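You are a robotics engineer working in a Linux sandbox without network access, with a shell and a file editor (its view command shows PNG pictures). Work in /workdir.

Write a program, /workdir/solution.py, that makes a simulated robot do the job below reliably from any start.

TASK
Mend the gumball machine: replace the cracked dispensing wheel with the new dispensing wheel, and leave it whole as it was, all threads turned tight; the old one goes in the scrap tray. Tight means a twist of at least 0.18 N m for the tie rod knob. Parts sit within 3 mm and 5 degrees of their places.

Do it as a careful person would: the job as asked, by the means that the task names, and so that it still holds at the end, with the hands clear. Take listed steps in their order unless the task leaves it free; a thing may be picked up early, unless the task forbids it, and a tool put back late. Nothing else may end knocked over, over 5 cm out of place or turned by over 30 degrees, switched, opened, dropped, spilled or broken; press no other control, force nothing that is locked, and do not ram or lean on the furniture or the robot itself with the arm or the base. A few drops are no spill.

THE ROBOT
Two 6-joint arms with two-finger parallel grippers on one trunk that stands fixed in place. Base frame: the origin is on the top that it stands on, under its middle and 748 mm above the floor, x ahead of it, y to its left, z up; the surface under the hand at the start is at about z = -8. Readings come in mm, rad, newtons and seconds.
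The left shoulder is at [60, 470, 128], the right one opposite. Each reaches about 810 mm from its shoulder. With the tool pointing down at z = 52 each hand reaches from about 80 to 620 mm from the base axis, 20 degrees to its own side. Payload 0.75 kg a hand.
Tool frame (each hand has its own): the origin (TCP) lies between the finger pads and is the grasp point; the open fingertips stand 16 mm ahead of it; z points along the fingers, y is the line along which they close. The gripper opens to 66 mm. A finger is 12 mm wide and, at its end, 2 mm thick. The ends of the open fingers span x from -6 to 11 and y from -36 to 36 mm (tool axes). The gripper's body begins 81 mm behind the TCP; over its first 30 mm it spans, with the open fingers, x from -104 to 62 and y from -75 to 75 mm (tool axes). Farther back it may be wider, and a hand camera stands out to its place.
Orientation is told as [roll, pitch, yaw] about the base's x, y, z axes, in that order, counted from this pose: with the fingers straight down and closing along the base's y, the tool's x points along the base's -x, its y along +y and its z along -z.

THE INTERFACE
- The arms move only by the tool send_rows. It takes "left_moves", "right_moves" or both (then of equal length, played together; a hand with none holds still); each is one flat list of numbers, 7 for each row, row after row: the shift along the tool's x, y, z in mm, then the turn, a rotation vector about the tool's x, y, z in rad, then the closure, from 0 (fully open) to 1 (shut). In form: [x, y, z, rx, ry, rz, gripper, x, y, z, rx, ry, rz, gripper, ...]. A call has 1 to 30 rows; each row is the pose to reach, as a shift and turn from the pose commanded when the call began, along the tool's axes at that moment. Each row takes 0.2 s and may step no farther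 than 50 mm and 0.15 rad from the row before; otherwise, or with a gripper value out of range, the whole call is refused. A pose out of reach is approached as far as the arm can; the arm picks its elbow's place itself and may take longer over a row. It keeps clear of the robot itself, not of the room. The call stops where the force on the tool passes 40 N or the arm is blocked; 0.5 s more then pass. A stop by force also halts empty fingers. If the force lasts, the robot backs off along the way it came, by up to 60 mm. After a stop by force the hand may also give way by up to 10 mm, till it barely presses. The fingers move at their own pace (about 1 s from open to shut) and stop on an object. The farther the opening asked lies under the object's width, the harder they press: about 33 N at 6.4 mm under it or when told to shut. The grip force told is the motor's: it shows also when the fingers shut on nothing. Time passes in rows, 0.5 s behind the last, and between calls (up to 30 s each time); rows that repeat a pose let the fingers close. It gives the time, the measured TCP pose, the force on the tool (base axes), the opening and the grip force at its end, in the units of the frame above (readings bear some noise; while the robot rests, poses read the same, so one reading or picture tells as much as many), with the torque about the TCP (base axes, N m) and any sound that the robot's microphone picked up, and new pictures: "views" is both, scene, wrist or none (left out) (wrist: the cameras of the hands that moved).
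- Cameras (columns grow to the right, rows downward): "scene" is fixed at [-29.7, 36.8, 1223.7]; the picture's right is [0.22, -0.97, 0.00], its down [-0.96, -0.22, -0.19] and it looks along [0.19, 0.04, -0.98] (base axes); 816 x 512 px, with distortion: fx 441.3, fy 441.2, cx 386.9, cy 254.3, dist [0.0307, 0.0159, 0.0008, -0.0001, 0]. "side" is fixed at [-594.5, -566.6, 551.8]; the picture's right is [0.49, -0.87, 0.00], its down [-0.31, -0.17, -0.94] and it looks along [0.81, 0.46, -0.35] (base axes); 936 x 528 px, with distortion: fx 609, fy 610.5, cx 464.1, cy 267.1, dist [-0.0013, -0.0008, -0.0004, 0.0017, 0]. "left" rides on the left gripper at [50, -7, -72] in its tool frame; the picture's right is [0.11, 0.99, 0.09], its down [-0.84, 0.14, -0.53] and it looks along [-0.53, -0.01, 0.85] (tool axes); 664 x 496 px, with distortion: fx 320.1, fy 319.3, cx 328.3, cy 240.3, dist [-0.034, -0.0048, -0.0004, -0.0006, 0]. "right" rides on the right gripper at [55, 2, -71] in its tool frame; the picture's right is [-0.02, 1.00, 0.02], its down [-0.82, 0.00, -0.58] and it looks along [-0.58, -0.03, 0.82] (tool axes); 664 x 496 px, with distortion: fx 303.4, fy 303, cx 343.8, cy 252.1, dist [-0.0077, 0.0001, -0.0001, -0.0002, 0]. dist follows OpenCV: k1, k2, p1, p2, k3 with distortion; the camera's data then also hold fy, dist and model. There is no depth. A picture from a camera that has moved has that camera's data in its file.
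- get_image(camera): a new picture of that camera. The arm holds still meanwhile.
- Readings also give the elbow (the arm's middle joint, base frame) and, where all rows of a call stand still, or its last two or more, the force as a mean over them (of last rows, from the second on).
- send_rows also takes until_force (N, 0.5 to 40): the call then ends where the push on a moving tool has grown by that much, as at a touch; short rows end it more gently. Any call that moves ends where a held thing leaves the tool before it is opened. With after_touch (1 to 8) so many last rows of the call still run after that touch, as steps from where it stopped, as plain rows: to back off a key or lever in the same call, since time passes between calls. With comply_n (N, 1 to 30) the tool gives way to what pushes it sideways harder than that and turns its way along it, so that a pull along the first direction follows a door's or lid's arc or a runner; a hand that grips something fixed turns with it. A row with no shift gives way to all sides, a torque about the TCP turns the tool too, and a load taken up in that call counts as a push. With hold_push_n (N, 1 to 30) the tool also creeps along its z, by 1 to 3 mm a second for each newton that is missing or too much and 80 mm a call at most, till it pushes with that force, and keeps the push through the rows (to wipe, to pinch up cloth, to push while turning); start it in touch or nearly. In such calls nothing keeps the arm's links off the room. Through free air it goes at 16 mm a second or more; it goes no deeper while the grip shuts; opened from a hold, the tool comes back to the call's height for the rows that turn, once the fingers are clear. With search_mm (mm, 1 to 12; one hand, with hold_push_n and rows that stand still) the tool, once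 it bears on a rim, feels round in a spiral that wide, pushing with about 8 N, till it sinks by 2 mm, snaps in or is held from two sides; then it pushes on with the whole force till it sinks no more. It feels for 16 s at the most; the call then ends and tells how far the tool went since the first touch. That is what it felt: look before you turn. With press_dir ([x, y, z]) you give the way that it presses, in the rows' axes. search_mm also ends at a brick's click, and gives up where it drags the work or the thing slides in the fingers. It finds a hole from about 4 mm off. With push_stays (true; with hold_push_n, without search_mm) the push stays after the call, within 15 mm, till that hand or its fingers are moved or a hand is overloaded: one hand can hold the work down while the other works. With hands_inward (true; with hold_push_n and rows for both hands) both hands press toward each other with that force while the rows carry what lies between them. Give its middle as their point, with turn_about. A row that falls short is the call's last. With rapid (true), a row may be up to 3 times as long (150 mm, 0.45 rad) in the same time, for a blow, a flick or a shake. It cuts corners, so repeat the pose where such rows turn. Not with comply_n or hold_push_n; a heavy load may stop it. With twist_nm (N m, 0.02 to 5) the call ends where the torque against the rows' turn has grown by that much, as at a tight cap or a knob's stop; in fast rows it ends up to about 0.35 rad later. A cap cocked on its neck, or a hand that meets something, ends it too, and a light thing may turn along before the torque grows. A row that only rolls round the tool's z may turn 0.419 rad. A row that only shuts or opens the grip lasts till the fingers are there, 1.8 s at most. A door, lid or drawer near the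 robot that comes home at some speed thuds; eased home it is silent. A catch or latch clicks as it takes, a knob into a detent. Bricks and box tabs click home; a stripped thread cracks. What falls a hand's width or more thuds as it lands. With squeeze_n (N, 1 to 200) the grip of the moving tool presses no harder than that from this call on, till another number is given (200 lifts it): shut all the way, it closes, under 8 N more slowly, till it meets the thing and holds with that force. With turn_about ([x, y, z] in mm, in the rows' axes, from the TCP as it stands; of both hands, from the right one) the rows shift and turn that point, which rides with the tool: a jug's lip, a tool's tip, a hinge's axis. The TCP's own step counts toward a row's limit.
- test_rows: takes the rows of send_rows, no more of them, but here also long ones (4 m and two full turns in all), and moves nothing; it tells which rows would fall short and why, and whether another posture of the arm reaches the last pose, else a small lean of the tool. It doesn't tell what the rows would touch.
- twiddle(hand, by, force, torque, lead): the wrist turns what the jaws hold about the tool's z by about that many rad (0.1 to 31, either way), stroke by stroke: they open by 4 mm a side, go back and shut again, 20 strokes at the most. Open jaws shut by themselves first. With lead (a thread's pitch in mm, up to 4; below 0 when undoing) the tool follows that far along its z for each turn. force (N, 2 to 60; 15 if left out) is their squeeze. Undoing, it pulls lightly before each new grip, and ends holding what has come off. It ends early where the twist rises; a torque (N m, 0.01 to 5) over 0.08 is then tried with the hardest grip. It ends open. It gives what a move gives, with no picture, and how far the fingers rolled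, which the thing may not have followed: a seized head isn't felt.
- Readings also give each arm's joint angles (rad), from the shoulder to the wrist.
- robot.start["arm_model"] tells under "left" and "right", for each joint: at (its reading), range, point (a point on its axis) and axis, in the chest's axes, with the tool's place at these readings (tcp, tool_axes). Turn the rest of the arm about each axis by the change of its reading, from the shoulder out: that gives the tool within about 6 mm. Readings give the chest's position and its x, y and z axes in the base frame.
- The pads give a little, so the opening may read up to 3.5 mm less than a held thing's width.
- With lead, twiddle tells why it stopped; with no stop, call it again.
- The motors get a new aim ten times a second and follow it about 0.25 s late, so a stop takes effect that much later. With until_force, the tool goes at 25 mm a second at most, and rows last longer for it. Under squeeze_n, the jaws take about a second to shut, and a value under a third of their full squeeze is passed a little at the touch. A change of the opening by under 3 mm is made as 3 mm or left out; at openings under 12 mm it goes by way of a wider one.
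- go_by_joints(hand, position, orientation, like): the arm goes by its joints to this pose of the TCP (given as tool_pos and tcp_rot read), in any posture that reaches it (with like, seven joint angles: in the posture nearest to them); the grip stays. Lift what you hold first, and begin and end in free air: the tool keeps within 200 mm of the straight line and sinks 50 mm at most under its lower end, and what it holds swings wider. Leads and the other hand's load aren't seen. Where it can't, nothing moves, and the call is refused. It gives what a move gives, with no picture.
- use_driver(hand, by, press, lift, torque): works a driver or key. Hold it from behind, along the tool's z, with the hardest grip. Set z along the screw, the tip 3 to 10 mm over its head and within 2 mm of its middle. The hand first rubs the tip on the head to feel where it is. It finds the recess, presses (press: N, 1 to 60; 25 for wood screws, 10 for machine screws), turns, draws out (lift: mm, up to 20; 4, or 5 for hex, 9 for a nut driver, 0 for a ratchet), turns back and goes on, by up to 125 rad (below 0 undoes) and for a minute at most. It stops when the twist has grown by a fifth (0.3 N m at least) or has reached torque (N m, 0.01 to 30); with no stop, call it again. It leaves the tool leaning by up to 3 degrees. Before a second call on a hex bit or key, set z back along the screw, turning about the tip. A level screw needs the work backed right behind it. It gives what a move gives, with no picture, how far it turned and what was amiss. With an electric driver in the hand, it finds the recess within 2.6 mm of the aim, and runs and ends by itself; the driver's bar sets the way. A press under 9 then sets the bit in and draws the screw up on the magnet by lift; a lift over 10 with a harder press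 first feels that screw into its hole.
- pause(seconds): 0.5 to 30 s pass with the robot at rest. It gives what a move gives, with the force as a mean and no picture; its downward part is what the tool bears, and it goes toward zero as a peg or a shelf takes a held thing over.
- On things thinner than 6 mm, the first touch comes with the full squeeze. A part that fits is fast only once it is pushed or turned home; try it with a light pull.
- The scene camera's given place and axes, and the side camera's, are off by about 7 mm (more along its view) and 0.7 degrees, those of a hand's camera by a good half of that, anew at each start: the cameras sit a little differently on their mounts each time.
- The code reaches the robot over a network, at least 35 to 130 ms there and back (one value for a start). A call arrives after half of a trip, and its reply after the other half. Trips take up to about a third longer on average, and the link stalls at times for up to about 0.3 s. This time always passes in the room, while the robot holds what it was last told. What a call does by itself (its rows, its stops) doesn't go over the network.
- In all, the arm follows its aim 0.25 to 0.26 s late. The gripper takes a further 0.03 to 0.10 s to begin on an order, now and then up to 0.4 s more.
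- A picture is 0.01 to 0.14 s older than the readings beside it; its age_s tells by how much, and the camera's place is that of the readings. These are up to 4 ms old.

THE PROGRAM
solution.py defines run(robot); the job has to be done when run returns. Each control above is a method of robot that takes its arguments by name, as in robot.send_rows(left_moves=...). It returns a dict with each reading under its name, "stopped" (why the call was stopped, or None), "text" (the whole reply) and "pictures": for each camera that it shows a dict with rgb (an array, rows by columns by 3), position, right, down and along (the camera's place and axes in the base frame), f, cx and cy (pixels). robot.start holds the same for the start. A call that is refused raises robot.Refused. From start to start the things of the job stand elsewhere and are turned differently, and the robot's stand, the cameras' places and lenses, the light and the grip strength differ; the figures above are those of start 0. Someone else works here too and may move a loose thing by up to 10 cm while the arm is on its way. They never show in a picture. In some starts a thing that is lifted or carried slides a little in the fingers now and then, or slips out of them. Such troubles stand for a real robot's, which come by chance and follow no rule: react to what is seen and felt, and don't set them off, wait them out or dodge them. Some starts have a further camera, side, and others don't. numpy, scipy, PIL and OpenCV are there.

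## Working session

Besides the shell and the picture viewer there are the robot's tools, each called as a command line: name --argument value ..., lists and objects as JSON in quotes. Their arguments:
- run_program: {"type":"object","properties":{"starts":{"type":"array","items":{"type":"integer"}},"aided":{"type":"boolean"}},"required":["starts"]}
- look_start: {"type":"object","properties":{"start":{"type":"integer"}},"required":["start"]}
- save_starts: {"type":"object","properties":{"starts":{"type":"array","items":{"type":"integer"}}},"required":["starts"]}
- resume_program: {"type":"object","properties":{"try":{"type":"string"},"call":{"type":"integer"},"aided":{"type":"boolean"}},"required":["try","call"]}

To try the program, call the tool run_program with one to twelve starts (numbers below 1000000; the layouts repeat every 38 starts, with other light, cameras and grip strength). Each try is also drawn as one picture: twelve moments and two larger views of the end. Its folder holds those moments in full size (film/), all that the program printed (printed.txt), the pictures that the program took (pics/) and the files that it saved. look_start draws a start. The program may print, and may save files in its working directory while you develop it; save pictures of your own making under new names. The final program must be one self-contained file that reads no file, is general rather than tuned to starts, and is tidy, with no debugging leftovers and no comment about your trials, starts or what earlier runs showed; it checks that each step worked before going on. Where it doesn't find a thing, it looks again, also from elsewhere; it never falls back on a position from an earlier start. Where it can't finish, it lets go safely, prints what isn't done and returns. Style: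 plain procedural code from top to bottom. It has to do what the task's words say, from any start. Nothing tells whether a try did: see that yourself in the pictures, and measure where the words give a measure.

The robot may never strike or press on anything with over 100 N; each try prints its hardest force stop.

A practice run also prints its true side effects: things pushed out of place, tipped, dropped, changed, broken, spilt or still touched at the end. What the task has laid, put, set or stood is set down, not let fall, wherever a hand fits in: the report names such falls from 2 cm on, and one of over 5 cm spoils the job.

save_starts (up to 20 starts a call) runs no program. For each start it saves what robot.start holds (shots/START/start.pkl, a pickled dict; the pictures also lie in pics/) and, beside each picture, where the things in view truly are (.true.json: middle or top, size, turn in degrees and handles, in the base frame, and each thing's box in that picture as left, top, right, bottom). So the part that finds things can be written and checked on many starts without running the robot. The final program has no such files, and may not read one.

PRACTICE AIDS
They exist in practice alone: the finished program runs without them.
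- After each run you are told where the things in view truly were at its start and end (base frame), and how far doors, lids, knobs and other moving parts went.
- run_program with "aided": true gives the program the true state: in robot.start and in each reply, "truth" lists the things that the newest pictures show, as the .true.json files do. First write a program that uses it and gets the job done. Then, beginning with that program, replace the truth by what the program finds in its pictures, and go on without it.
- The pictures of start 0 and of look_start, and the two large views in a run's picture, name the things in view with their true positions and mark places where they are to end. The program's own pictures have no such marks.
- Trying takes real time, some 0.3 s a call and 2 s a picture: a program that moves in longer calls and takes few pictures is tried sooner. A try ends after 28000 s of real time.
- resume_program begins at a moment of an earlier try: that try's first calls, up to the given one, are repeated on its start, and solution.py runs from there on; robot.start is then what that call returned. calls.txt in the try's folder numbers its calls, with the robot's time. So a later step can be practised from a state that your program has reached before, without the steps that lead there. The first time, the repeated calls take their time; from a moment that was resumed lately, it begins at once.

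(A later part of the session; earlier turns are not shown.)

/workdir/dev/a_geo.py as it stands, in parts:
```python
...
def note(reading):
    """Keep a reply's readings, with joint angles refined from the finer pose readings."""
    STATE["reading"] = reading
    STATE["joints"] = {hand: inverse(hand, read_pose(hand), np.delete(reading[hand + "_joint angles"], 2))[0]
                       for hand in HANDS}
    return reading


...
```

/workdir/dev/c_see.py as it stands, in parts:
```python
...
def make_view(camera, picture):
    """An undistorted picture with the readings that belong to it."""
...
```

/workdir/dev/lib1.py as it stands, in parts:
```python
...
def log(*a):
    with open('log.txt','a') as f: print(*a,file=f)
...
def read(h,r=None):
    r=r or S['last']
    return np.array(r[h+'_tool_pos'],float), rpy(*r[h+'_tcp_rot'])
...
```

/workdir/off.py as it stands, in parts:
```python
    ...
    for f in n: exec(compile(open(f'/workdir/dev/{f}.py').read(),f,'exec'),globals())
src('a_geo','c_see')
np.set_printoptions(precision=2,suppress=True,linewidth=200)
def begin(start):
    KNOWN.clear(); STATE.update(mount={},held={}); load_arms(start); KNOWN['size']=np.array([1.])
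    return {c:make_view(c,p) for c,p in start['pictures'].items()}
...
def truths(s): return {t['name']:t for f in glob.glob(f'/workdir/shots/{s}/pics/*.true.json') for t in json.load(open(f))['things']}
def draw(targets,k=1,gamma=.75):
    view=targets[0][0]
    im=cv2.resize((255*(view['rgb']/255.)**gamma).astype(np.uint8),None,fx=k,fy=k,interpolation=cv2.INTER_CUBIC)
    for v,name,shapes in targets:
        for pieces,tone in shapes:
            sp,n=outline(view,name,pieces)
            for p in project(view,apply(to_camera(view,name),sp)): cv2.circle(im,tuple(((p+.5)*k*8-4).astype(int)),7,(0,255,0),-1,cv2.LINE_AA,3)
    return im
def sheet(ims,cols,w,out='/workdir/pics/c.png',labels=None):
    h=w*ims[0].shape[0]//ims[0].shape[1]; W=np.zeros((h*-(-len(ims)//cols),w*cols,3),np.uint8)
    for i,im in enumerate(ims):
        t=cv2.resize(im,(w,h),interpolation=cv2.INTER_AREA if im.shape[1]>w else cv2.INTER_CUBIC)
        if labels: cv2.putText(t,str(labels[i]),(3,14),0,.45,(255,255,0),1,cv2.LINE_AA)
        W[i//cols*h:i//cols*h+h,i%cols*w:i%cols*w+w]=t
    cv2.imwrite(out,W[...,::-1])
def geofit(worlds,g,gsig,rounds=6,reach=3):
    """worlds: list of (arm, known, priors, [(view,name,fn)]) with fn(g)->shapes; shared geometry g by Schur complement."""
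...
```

View /workdir/pics/c.png

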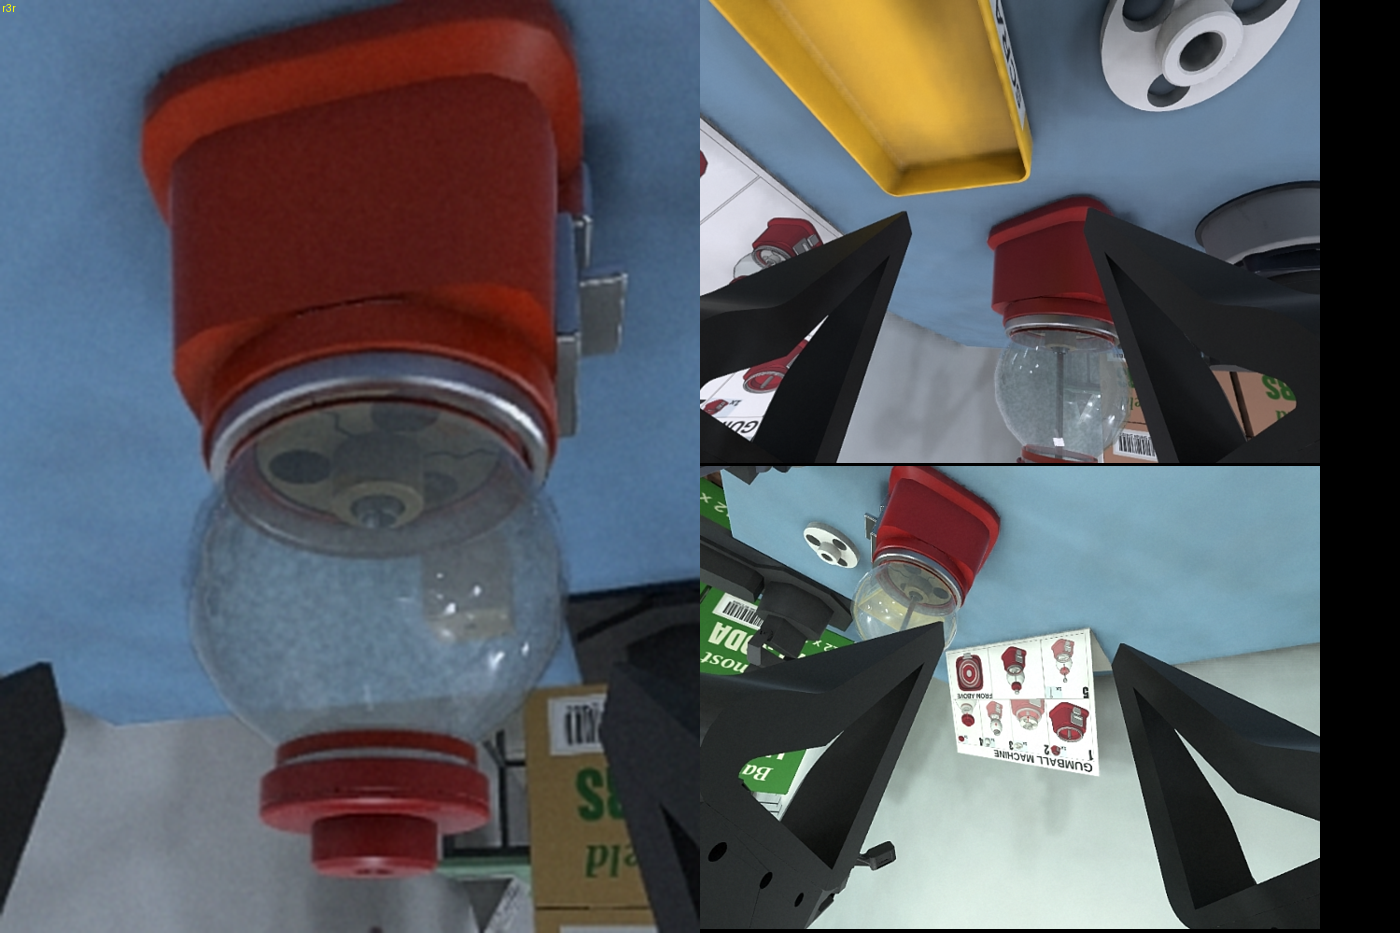

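```bash
cd /workdir && cat > dev/b_shapes.py <<'E'
def ring(radius, height, centre=(0, 0), sides=48):
    angles = np.arange(sides) * 2 * np.pi / sides
    return np.c_[centre[0] + radius * np.cos(angles), centre[1] + radius * np.sin(angles), np.full(sides, height)]


def lathe(*profile):
    return np.concatenate([ring(*step) for step in profile])


def slab(*profile):
    """Stacked rounded rectangles, each given as (half length, half width, corner radius, height)."""
    quarter = ring(1, 0, sides=16)[:5]
    return np.concatenate([(quarter * corner + [long - corner, wide - corner, height]) * [sx, sy, 1]
                           for long, wide, corner, height in profile for sx in (1, -1) for sy in (1, -1)])


def finger_shape(gap, margin=0.0):
    """The fingers in the tool frame: their sharp front parts, then rough rear parts."""
    front = np.array([[9.18, 0, 15.74], [9.18, 1.61, 15.74], [-0.63, 0, 15.79], [-23.84, 6.29, -50],
                      [17.3, 19.51, -25], [17.3, 0, -25]]) + [0, gap / 2 - 0.56, 0]
    rear = front[[4, 3, 3, 4, 3]] + [[0.3, 0, 1], [0, -0.3, 1], [-5, -2, -35], [14, 70, -10], [0, 90, -25]]
    if margin:
        front = np.concatenate([front + margin * np.array(way) for way in ([1, 1, 1], [1, -1, 1], [-1, -1, 1])])
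    return [(piece * [1, side, 1], mark) for piece, mark in ((front, 1), (rear, -1)) for side in (1, -1)]
E
sed -i "s/src('a_geo','c_see')/src('a_geo','b_shapes','c_see')/" off.py
cat > mach.py <<'E'
exec(open('off.py').read())
def mshape(g):
    fw,fc,fh,fw2,bw,bc,tw,tc,th,cr,ch,rr,rh,lr,l0,l1,br,b1,nr,n0,n1,bch=g
    body=[(slab((fw,fw,fc,0),(fw2,fw2,fc,fh),(bw,bw,bc,17)),1),(slab((bw,bw,bc,17),(tw,tw,tc,th)),1),
          (slab((27,14,1,10),(27,14,1,97))+[0,-72,0],-1),
          (lathe((cr,th),(cr,ch),(rr-1,rh)),1),(lathe((rr,rh),(rr,rh+5)),0),
          (lathe((rr+1.5,rh+6),(rr+1.5,131),(63,152),(65,170),(61,190),(50,205),(36,212)),-1)]
    top=[(lathe((nr+6,n0-3),(lr+4,l0-2),(lr+4,l1+4),(br+4,b1+3)),0),(lathe((nr,n0),(nr,n1)),1),(lathe((nr+1,n1),(nr+1,l0)),-1),
         (lathe((lr,l0),(lr,l1),(lr-1.5,l1+1.5),(br,l1+3)),1),(lathe((br,l1+3),(br,b1-bch),(br-bch,b1)),1),(lathe((16.5,b1),(16.5,b1+23)),-1)]
    return [(body+top,redness)]
G=np.array([74,25,10,74,64,18,57,16,103,56,118,53,120,35.5,221,232,19,249,30.5,211,216,1.])
OFF={0:([43.4,8.6,4.2,-78.9,-33.8,-19.2],[-10,-1.8,4.8,19.8,7.5,-25.4]),2:([7.3,.6,-2.9,-26.1,1.9,90],[-14,-1.7,1.8,35.1,1.7,-44.5]),16:([1.8,-2.1,-2.8,-23.1,31.1,6.5],[-10.1,-6.5,-4.8,31.1,7.3,-34.6])}
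SP=[.02,.01,.01,.04,.03,.05,3.5,3,3.5,.004,.004,.004]
def world(s,g):
    D=pickle.load(open(f'runs/004_start{s}/log.pkl','rb')); begin(D['start']); T=truths(s); k=T['tie rod knob']; z=T['scrap tray']['foot_top_z'][0]
    KNOWN['machine']=np.array([*k['centre'][:2],z,0,0,np.radians(k['yaw'])]); KNOWN['size'][0]=(k['foot_top_z'][1]-z)/271
    pr={h:(np.zeros(12),SP) for h in HANDS}; pr['machine']=(KNOWN['machine'].copy(),[.3,.3,.3,0,0,.005]); pr['size']=(KNOWN['size'].copy(),[.002])
    items=[]
    for i,l in enumerate(D['log']):
        note(l['r']); v=make_view(l['h'],l['pic'])
        if i%26==0:
            KNOWN[l['h']][:6]=np.array(OFF[s][i//26])/1000
            fit([(v,'fingers',[(finger_shape(v['gap']),darkness)])],{l['h']:(np.zeros(12),[0]*6+SP[6:])},30,(20,10,5,3))
        if i%26<2: items.append((v,'fingers',lambda g,gap=v['gap']:[(finger_shape(gap),darkness)]))
        if i%26<16: items.append((v,'machine',mshape))
    a=fit([(v,n,f(g)) for v,n,f in items],pr,12); print(a)
    return (STATE['arm'],dict(KNOWN),pr,items)
if __name__=='__main__':
    worlds=[world(s,G) for s in (0,2,16)]
    g=geofit(worlds,G,[5]*21+[.5],7,[8,6,4,3,3,3,3]); ims=[]
    for arm,k,pr,items in worlds:
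        STATE['arm']=arm; KNOWN.update(k)
        for h in HANDS: print(KNOWN[h]*np.r_[[1e3]*6,1,1,1,[1e3]*3])
        for v,n,f in (items[4],items[-9]): ims.append(draw([(v,n,f(g))],2))
    sheet(ims,3,600)
E
time python3 mach.py
```

```text
[0.92 0.65 0.97 0.73 0.65 0.48 0.75 0.75 0.96 0.77 0.71 0.54 0.81 0.67 0.67 0.76 0.7  0.56 0.98 0.6  0.75 0.74 0.   1.   1.   0.8  0.82 0.8  0.83 0.76 0.7  0.6  0.   0.76 0.75 0.3 ]
[0.92 0.75 0.97 0.65 0.79 0.88 0.76 0.85 0.88 0.91 0.86 0.77 0.86 0.87 0.75 0.86 0.8  0.67 0.97 0.71 0.61 0.82 0.   1.   1.   0.62 0.74 0.8  0.   0.79 0.78 0.83 0.   0.75 0.71 0.66]
[0.95 0.63 0.98 0.87 0.68 0.55 0.66 0.75 0.85 0.81 1.   0.58 0.77 0.79 0.74 0.83 0.74 0.62 1.   0.73 0.65 0.77 0.   1.   0.92 0.74 0.76 0.8  0.5  0.86 0.71 0.61 0.   0.73 0.79 0.73]
0 med 0.459 in 0.787 [ 72.79  31.69  11.72  73.07  63.85  21.9   58.79  24.52  96.86  56.64 112.75  50.36 118.05  35.26 218.94 231.29  19.13 246.28  31.59 210.41 216.     1.  ]
1 med 0.304 in 0.918 [ 72.7   32.34  12.5   73.14  63.38  21.21  59.82  27.61  94.01  58.64 108.61  49.73 117.93  35.26 219.37 231.61  19.1  246.67  31.65 210.71 216.     1.02]
2 med 0.29 in 0.931 [ 72.72  32.52  12.63  73.18  62.73  19.82  60.14  28.1   92.7   60.22 106.79  49.74 117.96  35.27 219.58 231.66  19.1  246.61  31.65 210.76 216.     1.01]
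3 med 0.277 in 0.943 [ 72.74  32.59  12.61  73.2   62.38  19.46  60.14  27.84  92.42  60.4  107.4   49.89 118.07  35.28 219.7  231.66  19.12 246.5   31.62 210.73 216.     1.01]
4 med 0.273 in 0.943 [ 72.75  32.64  12.58  73.21  62.2   19.33  60.12  27.65  92.34  60.45 107.42  50.01 118.17  35.28 219.75 231.65  19.11 246.43  31.63 210.74 216.     1.03]
5 med 0.273 in 0.944 [ 72.75  32.65  12.59  73.2   62.02  18.96  60.1   27.54  92.31  60.48 107.55  50.05 118.2   35.28 219.77 231.64  19.12 246.45  31.62 210.72 216.     1.03]
6 med 0.272 in 0.943 [ 72.75  32.66  12.62  73.2   62.    18.99  60.09  27.5   92.32  60.5  107.49  50.01 118.18  35.28 219.79 231.65  19.1  246.47  31.62 210.73 216.     1.03]
sd [0.2  0.4  0.69 0.16 0.9  3.58 0.25 0.9  0.63 0.21 1.43 0.29 0.35 0.07 0.39 0.37 0.39 1.04 0.19 0.38 5.   0.5 ]
[ 36.07  12.18  -1.19 -75.61 -30.35 -27.8   -5.46  -3.87   6.63   9.23  -0.83  -4.92]
[-10.75  -3.32   2.8   19.47   5.78 -27.4    4.22   0.82  -2.86   2.97   7.84   0.78]
[  5.15  -2.99   2.83 -24.26  -1.51  83.24   5.94   2.71  -3.1    4.82   0.66  -5.89]
[-11.71  -2.     2.18  34.79   3.41 -52.7    6.73  -1.44  -4.82   6.13  -2.01   6.09]
[ -6.06   1.31   0.61 -17.46  27.29   9.76  -1.2    0.32  -2.23  -0.94  -4.8    4.49]
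[-12.    -2.68  -2.95  30.82   5.08 -34.72   3.24  -4.15  -1.77   6.87   0.42   0.97]
real	0m35.981s
user	0m36.135s
sys	0m0.313s
```

```bash
cd /workdir && ls && ls dev runs && cat dev/a_geo.py dev/b_shapes.py dev/c_see.py
```

```text
an1.py
an2.py
an3.py
an4.py
crops.py
dev
fing.py
mach.py
mont.py
off.py
pics
pm.py
runs
sfm.py
shots
solution.py
start0
summ.py
summ.txt
summ2.py
dev:
a_geo.py
b_shapes.py
c_see.py
e1.py
e2.py
e3.py
e4.py
e5.py
e6.py
e7.py
e8.py
kin.py
lib0.py
lib1.py
lib2.py
model0.py

runs:
003_start0
004_start0
004_start16
004_start2
005_start0
006_start0
007_start10
008_start0
009_start0
010_start0
import cv2
import numpy as np
from scipy.spatial.transform import Rotation

HANDS = ("left", "right")
UP = np.array([0.0, 0.0, 1.0])
DOWNWARD = np.diag([-1.0, 1.0, -1.0])

# The robot, its newest readings and what each hand holds.
STATE = {}
# What is believed at present. Per hand: six joint offsets and the camera's shift and turn.
# Per thing: its foot point, its tilts about x and y, and its yaw. "size": the parts' scale.
KNOWN = {}


# ---------------------------------------------------------------- geometry

def turn(vector):
    return cv2.Rodrigues(np.array(vector, float))[0]


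def turn_vector(matrix):
    return Rotation.from_matrix(matrix).as_rotvec()


def frame(place, axes=np.eye(3)):
    pose = np.eye(4)
    pose[:3, :3], pose[:3, 3] = axes, place
    return pose


def apply(pose, points):
    return np.asarray(points) @ pose[:3, :3].T + pose[:3, 3]


def unpack(six):
    return frame(six[:3], turn([six[3], six[4], 0]) @ turn(six[5] * UP))


def pack(pose):
    axis = np.cross(UP, pose[:3, 2])
    tilt = axis * np.arctan2(np.linalg.norm(axis), pose[2, 2]) / max(np.linalg.norm(axis), 1e-9)
    rest = turn(-tilt) @ pose[:3, :3]
    return np.r_[pose[:3, 3], tilt[:2], np.arctan2(rest[1, 0], rest[0, 0])]


def wrap(angle, period=2 * np.pi):
    return (angle + period / 2) % period - period / 2


def forward(hand, joints, jacobian=False):
    """The tool's pose at six joint angles."""
    arm = STATE["arm"][hand]
    axes, shift, lines = np.eye(3), np.zeros(3), []
    for angle, point, axis in zip(joints - arm["at"], arm["point"], arm["axis"]):
        lines.append((axes @ axis, axes @ point + shift))
        step = turn(axis * angle)
        shift = shift + axes @ (point - step @ point)
        axes = axes @ step
    pose = frame(shift, axes) @ arm["tool"]
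    if not jacobian:
        return pose
    axis, point = np.array(lines).transpose(1, 0, 2)
    return pose, np.c_[np.cross(axis, pose[:3, 3] - point), 300 * axis].T


def inverse(hand, pose, joints):
    """Joint angles near the given ones for a tool pose, and by how much they miss it."""
    joints = np.array(joints, float)
    for _ in range(60):
        now, jacobian = forward(hand, joints, True)
        miss = np.r_[pose[:3, 3] - now[:3, 3], 300 * turn_vector(pose[:3, :3] @ now[:3, :3].T)]
        if np.abs(miss).max() < 0.01:
            break
        step = np.linalg.solve(jacobian.T @ jacobian + 4 * np.eye(6), jacobian.T @ miss)
        joints += step * min(1, 0.3 / np.abs(step).max())
    return joints, np.abs(miss).max()


def read_pose(hand):
    reading = STATE["reading"]
    axes = Rotation.from_euler("xyz", reading[hand + "_tcp_rot"]).as_matrix() @ DOWNWARD
    return frame(reading[hand + "_tool_pos"], axes)


def note(reading):
    """Keep a reply's readings, with joint angles refined from the finer pose readings."""
    STATE["reading"] = reading
    STATE["joints"] = {hand: inverse(hand, read_pose(hand), np.delete(reading[hand + "_joint angles"], 2))[0]
                       for hand in HANDS}
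    return reading


def tool(hand):
    """Where the tool truly is, by the present calibration."""
    return forward(hand, STATE["joints"][hand] + KNOWN[hand][:6])


def load_arms(start):
    chest = frame(start["chest position"])
    STATE["arm"] = {}
    for hand in HANDS:
        model = start["arm_model"][hand]
        arm = {key: np.delete(model[key], 2, axis=0) for key in ("at", "range", "point", "axis")}
        arm["point"] = apply(chest, arm["point"])
        arm["axis"] /= np.linalg.norm(arm["axis"], axis=1, keepdims=True)
        axes = Rotation.from_matrix(np.transpose(model["tool_axes"])).as_matrix()
        arm["tool"] = chest @ frame(model["tcp"], axes)
        STATE["arm"][hand] = arm
        KNOWN[hand] = np.zeros(12)
    note(start)


def ring(radius, height, centre=(0, 0), sides=48):
    angles = np.arange(sides) * 2 * np.pi / sides
    return np.c_[centre[0] + radius * np.cos(angles), centre[1] + radius * np.sin(angles), np.full(sides, height)]


def lathe(*profile):
    return np.concatenate([ring(*step) for step in profile])


def slab(*profile):
    """Stacked rounded rectangles, each given as (half length, half width, corner radius, height)."""
    quarter = ring(1, 0, sides=16)[:5]
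    return np.concatenate([(quarter * corner + [long - corner, wide - corner, height]) * [sx, sy, 1]
                           for long, wide, corner, height in profile for sx in (1, -1) for sy in (1, -1)])


def finger_shape(gap, margin=0.0):
    """The fingers in the tool frame: their sharp front parts, then rough rear parts."""
    front = np.array([[9.18, 0, 15.74], [9.18, 1.61, 15.74], [-0.63, 0, 15.79], [-23.84, 6.29, -50],
                      [17.3, 19.51, -25], [17.3, 0, -25]]) + [0, gap / 2 - 0.56, 0]
    rear = front[[4, 3, 3, 4, 3]] + [[0.3, 0, 1], [0, -0.3, 1], [-5, -2, -35], [14, 70, -10], [0, 90, -25]]
    if margin:
        front = np.concatenate([front + margin * np.array(way) for way in ([1, 1, 1], [1, -1, 1], [-1, -1, 1])])
    return [(piece * [1, side, 1], mark) for piece, mark in ((front, 1), (rear, -1)) for side in (1, -1)]
# ---------------------------------------------------------------- pictures and outlines

def redness(rgb):
    return np.clip((rgb[..., 0] - rgb[..., 1]) / (rgb[..., 0] + rgb[..., 1] + 15) / 0.35, 0, 1)


def warmth(rgb):
    return (rgb[..., 0] - rgb[..., 2]) / (rgb[..., 0] + rgb[..., 2] + 15) / 0.25


def brightness(rgb):
    return np.log(rgb.sum(-1) + 30)


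def darkness(rgb):
    return -brightness(rgb)


def make_view(camera, picture):
    """An undistorted picture with the readings that belong to it."""
    lens = np.array([[picture["f"], 0, picture["cx"]],
                     [0, picture.get("fy", picture["f"]), picture["cy"]], [0, 0, 1]])
    rgb = np.ascontiguousarray(picture["rgb"], np.uint8)
    maps = cv2.initUndistortRectifyMap(lens, np.array(picture.get("dist", np.zeros(5)), float), None, lens,
                                       rgb.shape[1::-1], cv2.CV_32FC1)
    axes = Rotation.from_matrix(np.transpose([picture["right"], picture["down"], picture["along"]]))
    view = {"camera": camera, "lens": lens, "mount": frame(picture["position"], axes.as_matrix()),
            "rgb": cv2.remap(rgb, *maps, cv2.INTER_LINEAR, borderMode=cv2.BORDER_REPLICATE)}
    if camera in HANDS:
        view["mount"] = STATE["mount"].setdefault(camera, np.linalg.inv(read_pose(camera)) @ view["mount"])
        view["gap"] = STATE["reading"][camera + "_finger_gap"]
    view["joints"], view["held"] = STATE["joints"], dict(STATE["held"])
    return view


def camera_pose(view):
    camera = view["camera"]
    if camera not in HANDS:
        return view["mount"]
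    fix, mount = KNOWN[camera], view["mount"]
    return (forward(camera, view["joints"][camera] + fix[:6])
            @ frame(mount[:3, 3] + fix[6:9], turn(fix[9:]) @ mount[:3, :3]))


def to_camera(view, name):
    """From a thing's own unscaled coordinates to the camera's; a held thing rides with its hand."""
    hand = view["camera"] if name == "fingers" else view["held"].get(name)
    pose = np.eye(4) if name == "fingers" else unpack(KNOWN[name])
    if hand:
        pose = forward(hand, view["joints"][hand] + KNOWN[hand][:6]) @ pose
    if name not in ("fingers", "stand", "tray"):
        pose[:3, :3] *= KNOWN["size"][0]
    return np.linalg.inv(camera_pose(view)) @ pose


def project(view, points):
    flat = points[..., :2] / np.maximum(points[..., 2:], 3.0)
    return flat * view["lens"].diagonal()[:2] + view["lens"][:2, 2]


def ray(view, pixels):
    """The camera's place and the directions in which it sees these pixels."""
    pose = camera_pose(view)
    flat = (np.asarray(pixels, float) - view["lens"][:2, 2]) / view["lens"].diagonal()[:2]
    return pose[:3, 3], flat @ pose[:3, :2].T + pose[:3, 2]


def sample(image, pixels, how=cv2.INTER_LINEAR):
    return cv2.remap(image, pixels.astype(np.float32), None, how, borderMode=cv2.BORDER_REPLICATE)


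def outline(view, name, pieces, spacing=4.0):
    """Visible borders between a thing's marked (1) and unmarked (0) pieces; pieces with -1 only hide.

    The pieces are convex point sets, listed from back to front. Returns points of the thing and the
    picture directions in which the marking falls off."""
    height, width = view["rgb"].shape[:2]
    layers = [(apply(to_camera(view, name), points), mark) for points, mark in pieces]
    if view["camera"] in HANDS and name != "fingers":
        covers = [(other, SHAPES[other]) for other in view["held"] if other != name and other in SHAPES]
        for other, shape in covers + [("fingers", finger_shape(view["gap"], 1.5))]:
            pose = to_camera(view, other)
            layers += [(apply(pose, points), -1) for points, _ in shape]
    owner, hulls = np.zeros((height, width), np.uint8), []
    for index, (points, _) in enumerate(layers):
        pixels = np.clip(project(view, points), -4000, 4000)
        hull = cv2.convexHull(pixels.astype(np.float32), returnPoints=False)[:, 0]
        cv2.fillConvexPoly(owner, np.round(pixels[hull] * 8).astype(np.int32), index + 1, shift=3)
        hulls.append((pixels, hull))
    marks = np.array([0] + [mark for _, mark in layers])
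    spots, normals = [], []
    for index, ((points, mark), (pixels, hull)) in enumerate(zip(pieces, hulls)):
        after = np.roll(hull, -1)
        side = pixels[after] - pixels[hull]
        length = np.linalg.norm(side, axis=1) + 1e-9
        along = np.arange(0, length.sum(), spacing)
        k = np.searchsorted(np.cumsum(length), along)
        share = (1 - (np.cumsum(length)[k] - along) / length[k])[:, None]
        at = pixels[hull[k]] + share * side[k]
        out = side[k, ::-1] * [1, -1] / length[k, None]
        inside, outside, beyond = sample(owner, at + np.array([-1.2, 1.8, 3.5])[:, None, None] * out,
                                         cv2.INTER_NEAREST)
        keep = (inside == index + 1) & (marks[outside] == 1 - mark) & (marks[beyond] == 1 - mark)
        keep &= (at > 8).all(1) & (at < [width - 9, height - 9]).all(1)
        spots.append((points[hull[k]] * (1 - share) + points[after[k]] * share)[keep])
        normals.append(out[keep] * (2 * mark - 1))
    return np.concatenate(spots), np.concatenate(normals)


def best_shift(view, tone, pixels, normals, span):
    """The shift in the picture that lays an outline best on the edges."""
    step = max(1.0, span / 20)
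    smooth = cv2.GaussianBlur(tone(view["rgb"].astype(np.float32)), (0, 0), step)
    slope = np.dstack(np.gradient(smooth)[::-1]) * step
    slope /= np.linalg.norm(slope, axis=2, keepdims=True) + 0.1
    steps = np.arange(-span, span + 0.1, step)
    shifts = np.stack(np.meshgrid(steps, steps), -1).reshape(-1, 2)
    score = -(sample(slope, pixels + shifts[:, None]) * normals).sum(2).mean(1)
    return shifts[np.argmax(score * (1 - 0.1 * (shifts ** 2).sum(1) / span ** 2))]


def find_edges(view, tone, pixels, normals, reach):
    """Along each normal, where the tone falls most steeply, and whether that is a real edge."""
    steps = np.arange(-reach - 3, reach + 3.1, 0.5)
    line = pixels[:, None] + steps[:, None] * normals[:, None]
    across = (normals[:, ::-1] * [1, -1])[:, None]
    rgb = np.mean([sample(view["rgb"], line + k * across) for k in (-1.3, 0, 1.3)], axis=0)
    level = tone(rgb)
    fall = (level[:, :-6] - level[:, 6:])[:, 3:-3]
    best = np.argmax(fall * (1 - 0.4 * (steps[6:-6] / reach) ** 2), axis=1)
    rows, near = np.arange(len(best))[:, None], best[:, None] + np.arange(2, 11)
    change = (rgb[rows, near - 1] - rgb[rows, near + 1])
    weight = np.maximum((change * change.sum(1, keepdims=True)).sum(2), 0) ** 2 + 1e-9
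    offset = (weight * steps[near]).sum(1) / weight.sum(1)
    return pixels + offset[:, None] * normals, fall[rows[:, 0], best] > 0.1


def match(view, name, shapes, reach, span=0):
    """Pair points of a thing's outlines with the edges that the picture shows near them."""
    found, count, shift = [], 0, None
    for pieces, tone in shapes:
        spots, normals = outline(view, name, pieces)
        if len(spots) < 3:
            continue
        pixels = project(view, apply(to_camera(view, name), spots))
        if shift is None:
            shift = best_shift(view, tone, pixels, normals, span) if span else 0
        edges, good = find_edges(view, tone, pixels + shift, normals, reach)
        found.append(np.c_[spots, normals, edges][good])
        count += len(spots)
    return {"view": view, "name": name, "pairs": np.concatenate(found + [np.zeros((0, 7))]), "count": count}


def misfit(sight):
    view, pairs = sight["view"], sight["pairs"]
    pixels = project(view, apply(to_camera(view, sight["name"]), pairs[:, :3]))
    return ((pixels - pairs[:, 5:]) * pairs[:, 3:5]).sum(1)


def agreement(sight):
    """The share of the expected outline that lies on edges."""
    return np.sum(np.abs(misfit(sight)) < 1.2) / max(sight["count"], 20)


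def adjust(sights, priors, tolerance):
    """Robust least squares on the beliefs named in priors, each given as (mean, spread)."""
    free = [(key, i) for key, (_, spread) in priors.items() for i in np.flatnonzero(spread)]
    mean, spread = (np.array([priors[key][k][i] for key, i in free], float) for k in (0, 1))
    for _ in range(3):
        normal = np.eye(len(free))
        pull = (np.array([KNOWN[key][i] for key, i in free]) - mean) / spread
        for sight in sights:
            view, name, error = sight["view"], sight["name"], misfit(sight)
            slopes = np.zeros((len(error), len(free) + 3))
            for column, (key, i) in enumerate(free):
                if key in (name, "size", view["camera"], view["held"].get(name)):
                    KNOWN[key][i] += 1e-3 * spread[column]
                    slopes[:, column] = (misfit(sight) - error) * 1e3
                    KNOWN[key][i] -= 1e-3 * spread[column]
            if name != "fingers" and view["held"].get(name) != view["camera"]:
                # The joints' play shifts each picture's camera a little on its own.
                points, normals = apply(to_camera(view, name), sight["pairs"][:, :3]), sight["pairs"][:, 3:5]
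                for k, nudge in enumerate(0.5 * np.eye(3)):
                    slopes[:, k - 3] = ((project(view, points + nudge) - project(view, points)) * normals).sum(1)
            weight = 1 / (1 + (error / tolerance) ** 2) ** 2 / max(tolerance, 1.5) ** 2
            full, side = slopes.T @ (slopes * weight[:, None]), slopes.T @ (error * weight)
            play = full[:-3, -3:] @ np.linalg.inv(full[-3:, -3:] + np.eye(3))
            normal += full[:-3, :-3] - play @ full[-3:, :-3]
            pull += side[:-3] - play @ side[-3:]
        for (key, i), step in zip(free, np.linalg.solve(normal, -pull) * spread):
            KNOWN[key][i] += step


def fit(targets, priors, span=0, reaches=(10, 6, 3, 3)):
    """Fit beliefs to (view, thing, shapes) targets from coarse to fine; returns each one's agreement."""
    for reach in reaches:
        sights = [match(*target, reach, span) for target in targets]
        adjust(sights, priors, 2 * span + reach / 2.5)
        if span:
            adjust(sights, priors, reach / 2.5)
        span = 0
    return np.array([agreement(sight) for sight in sights])
```

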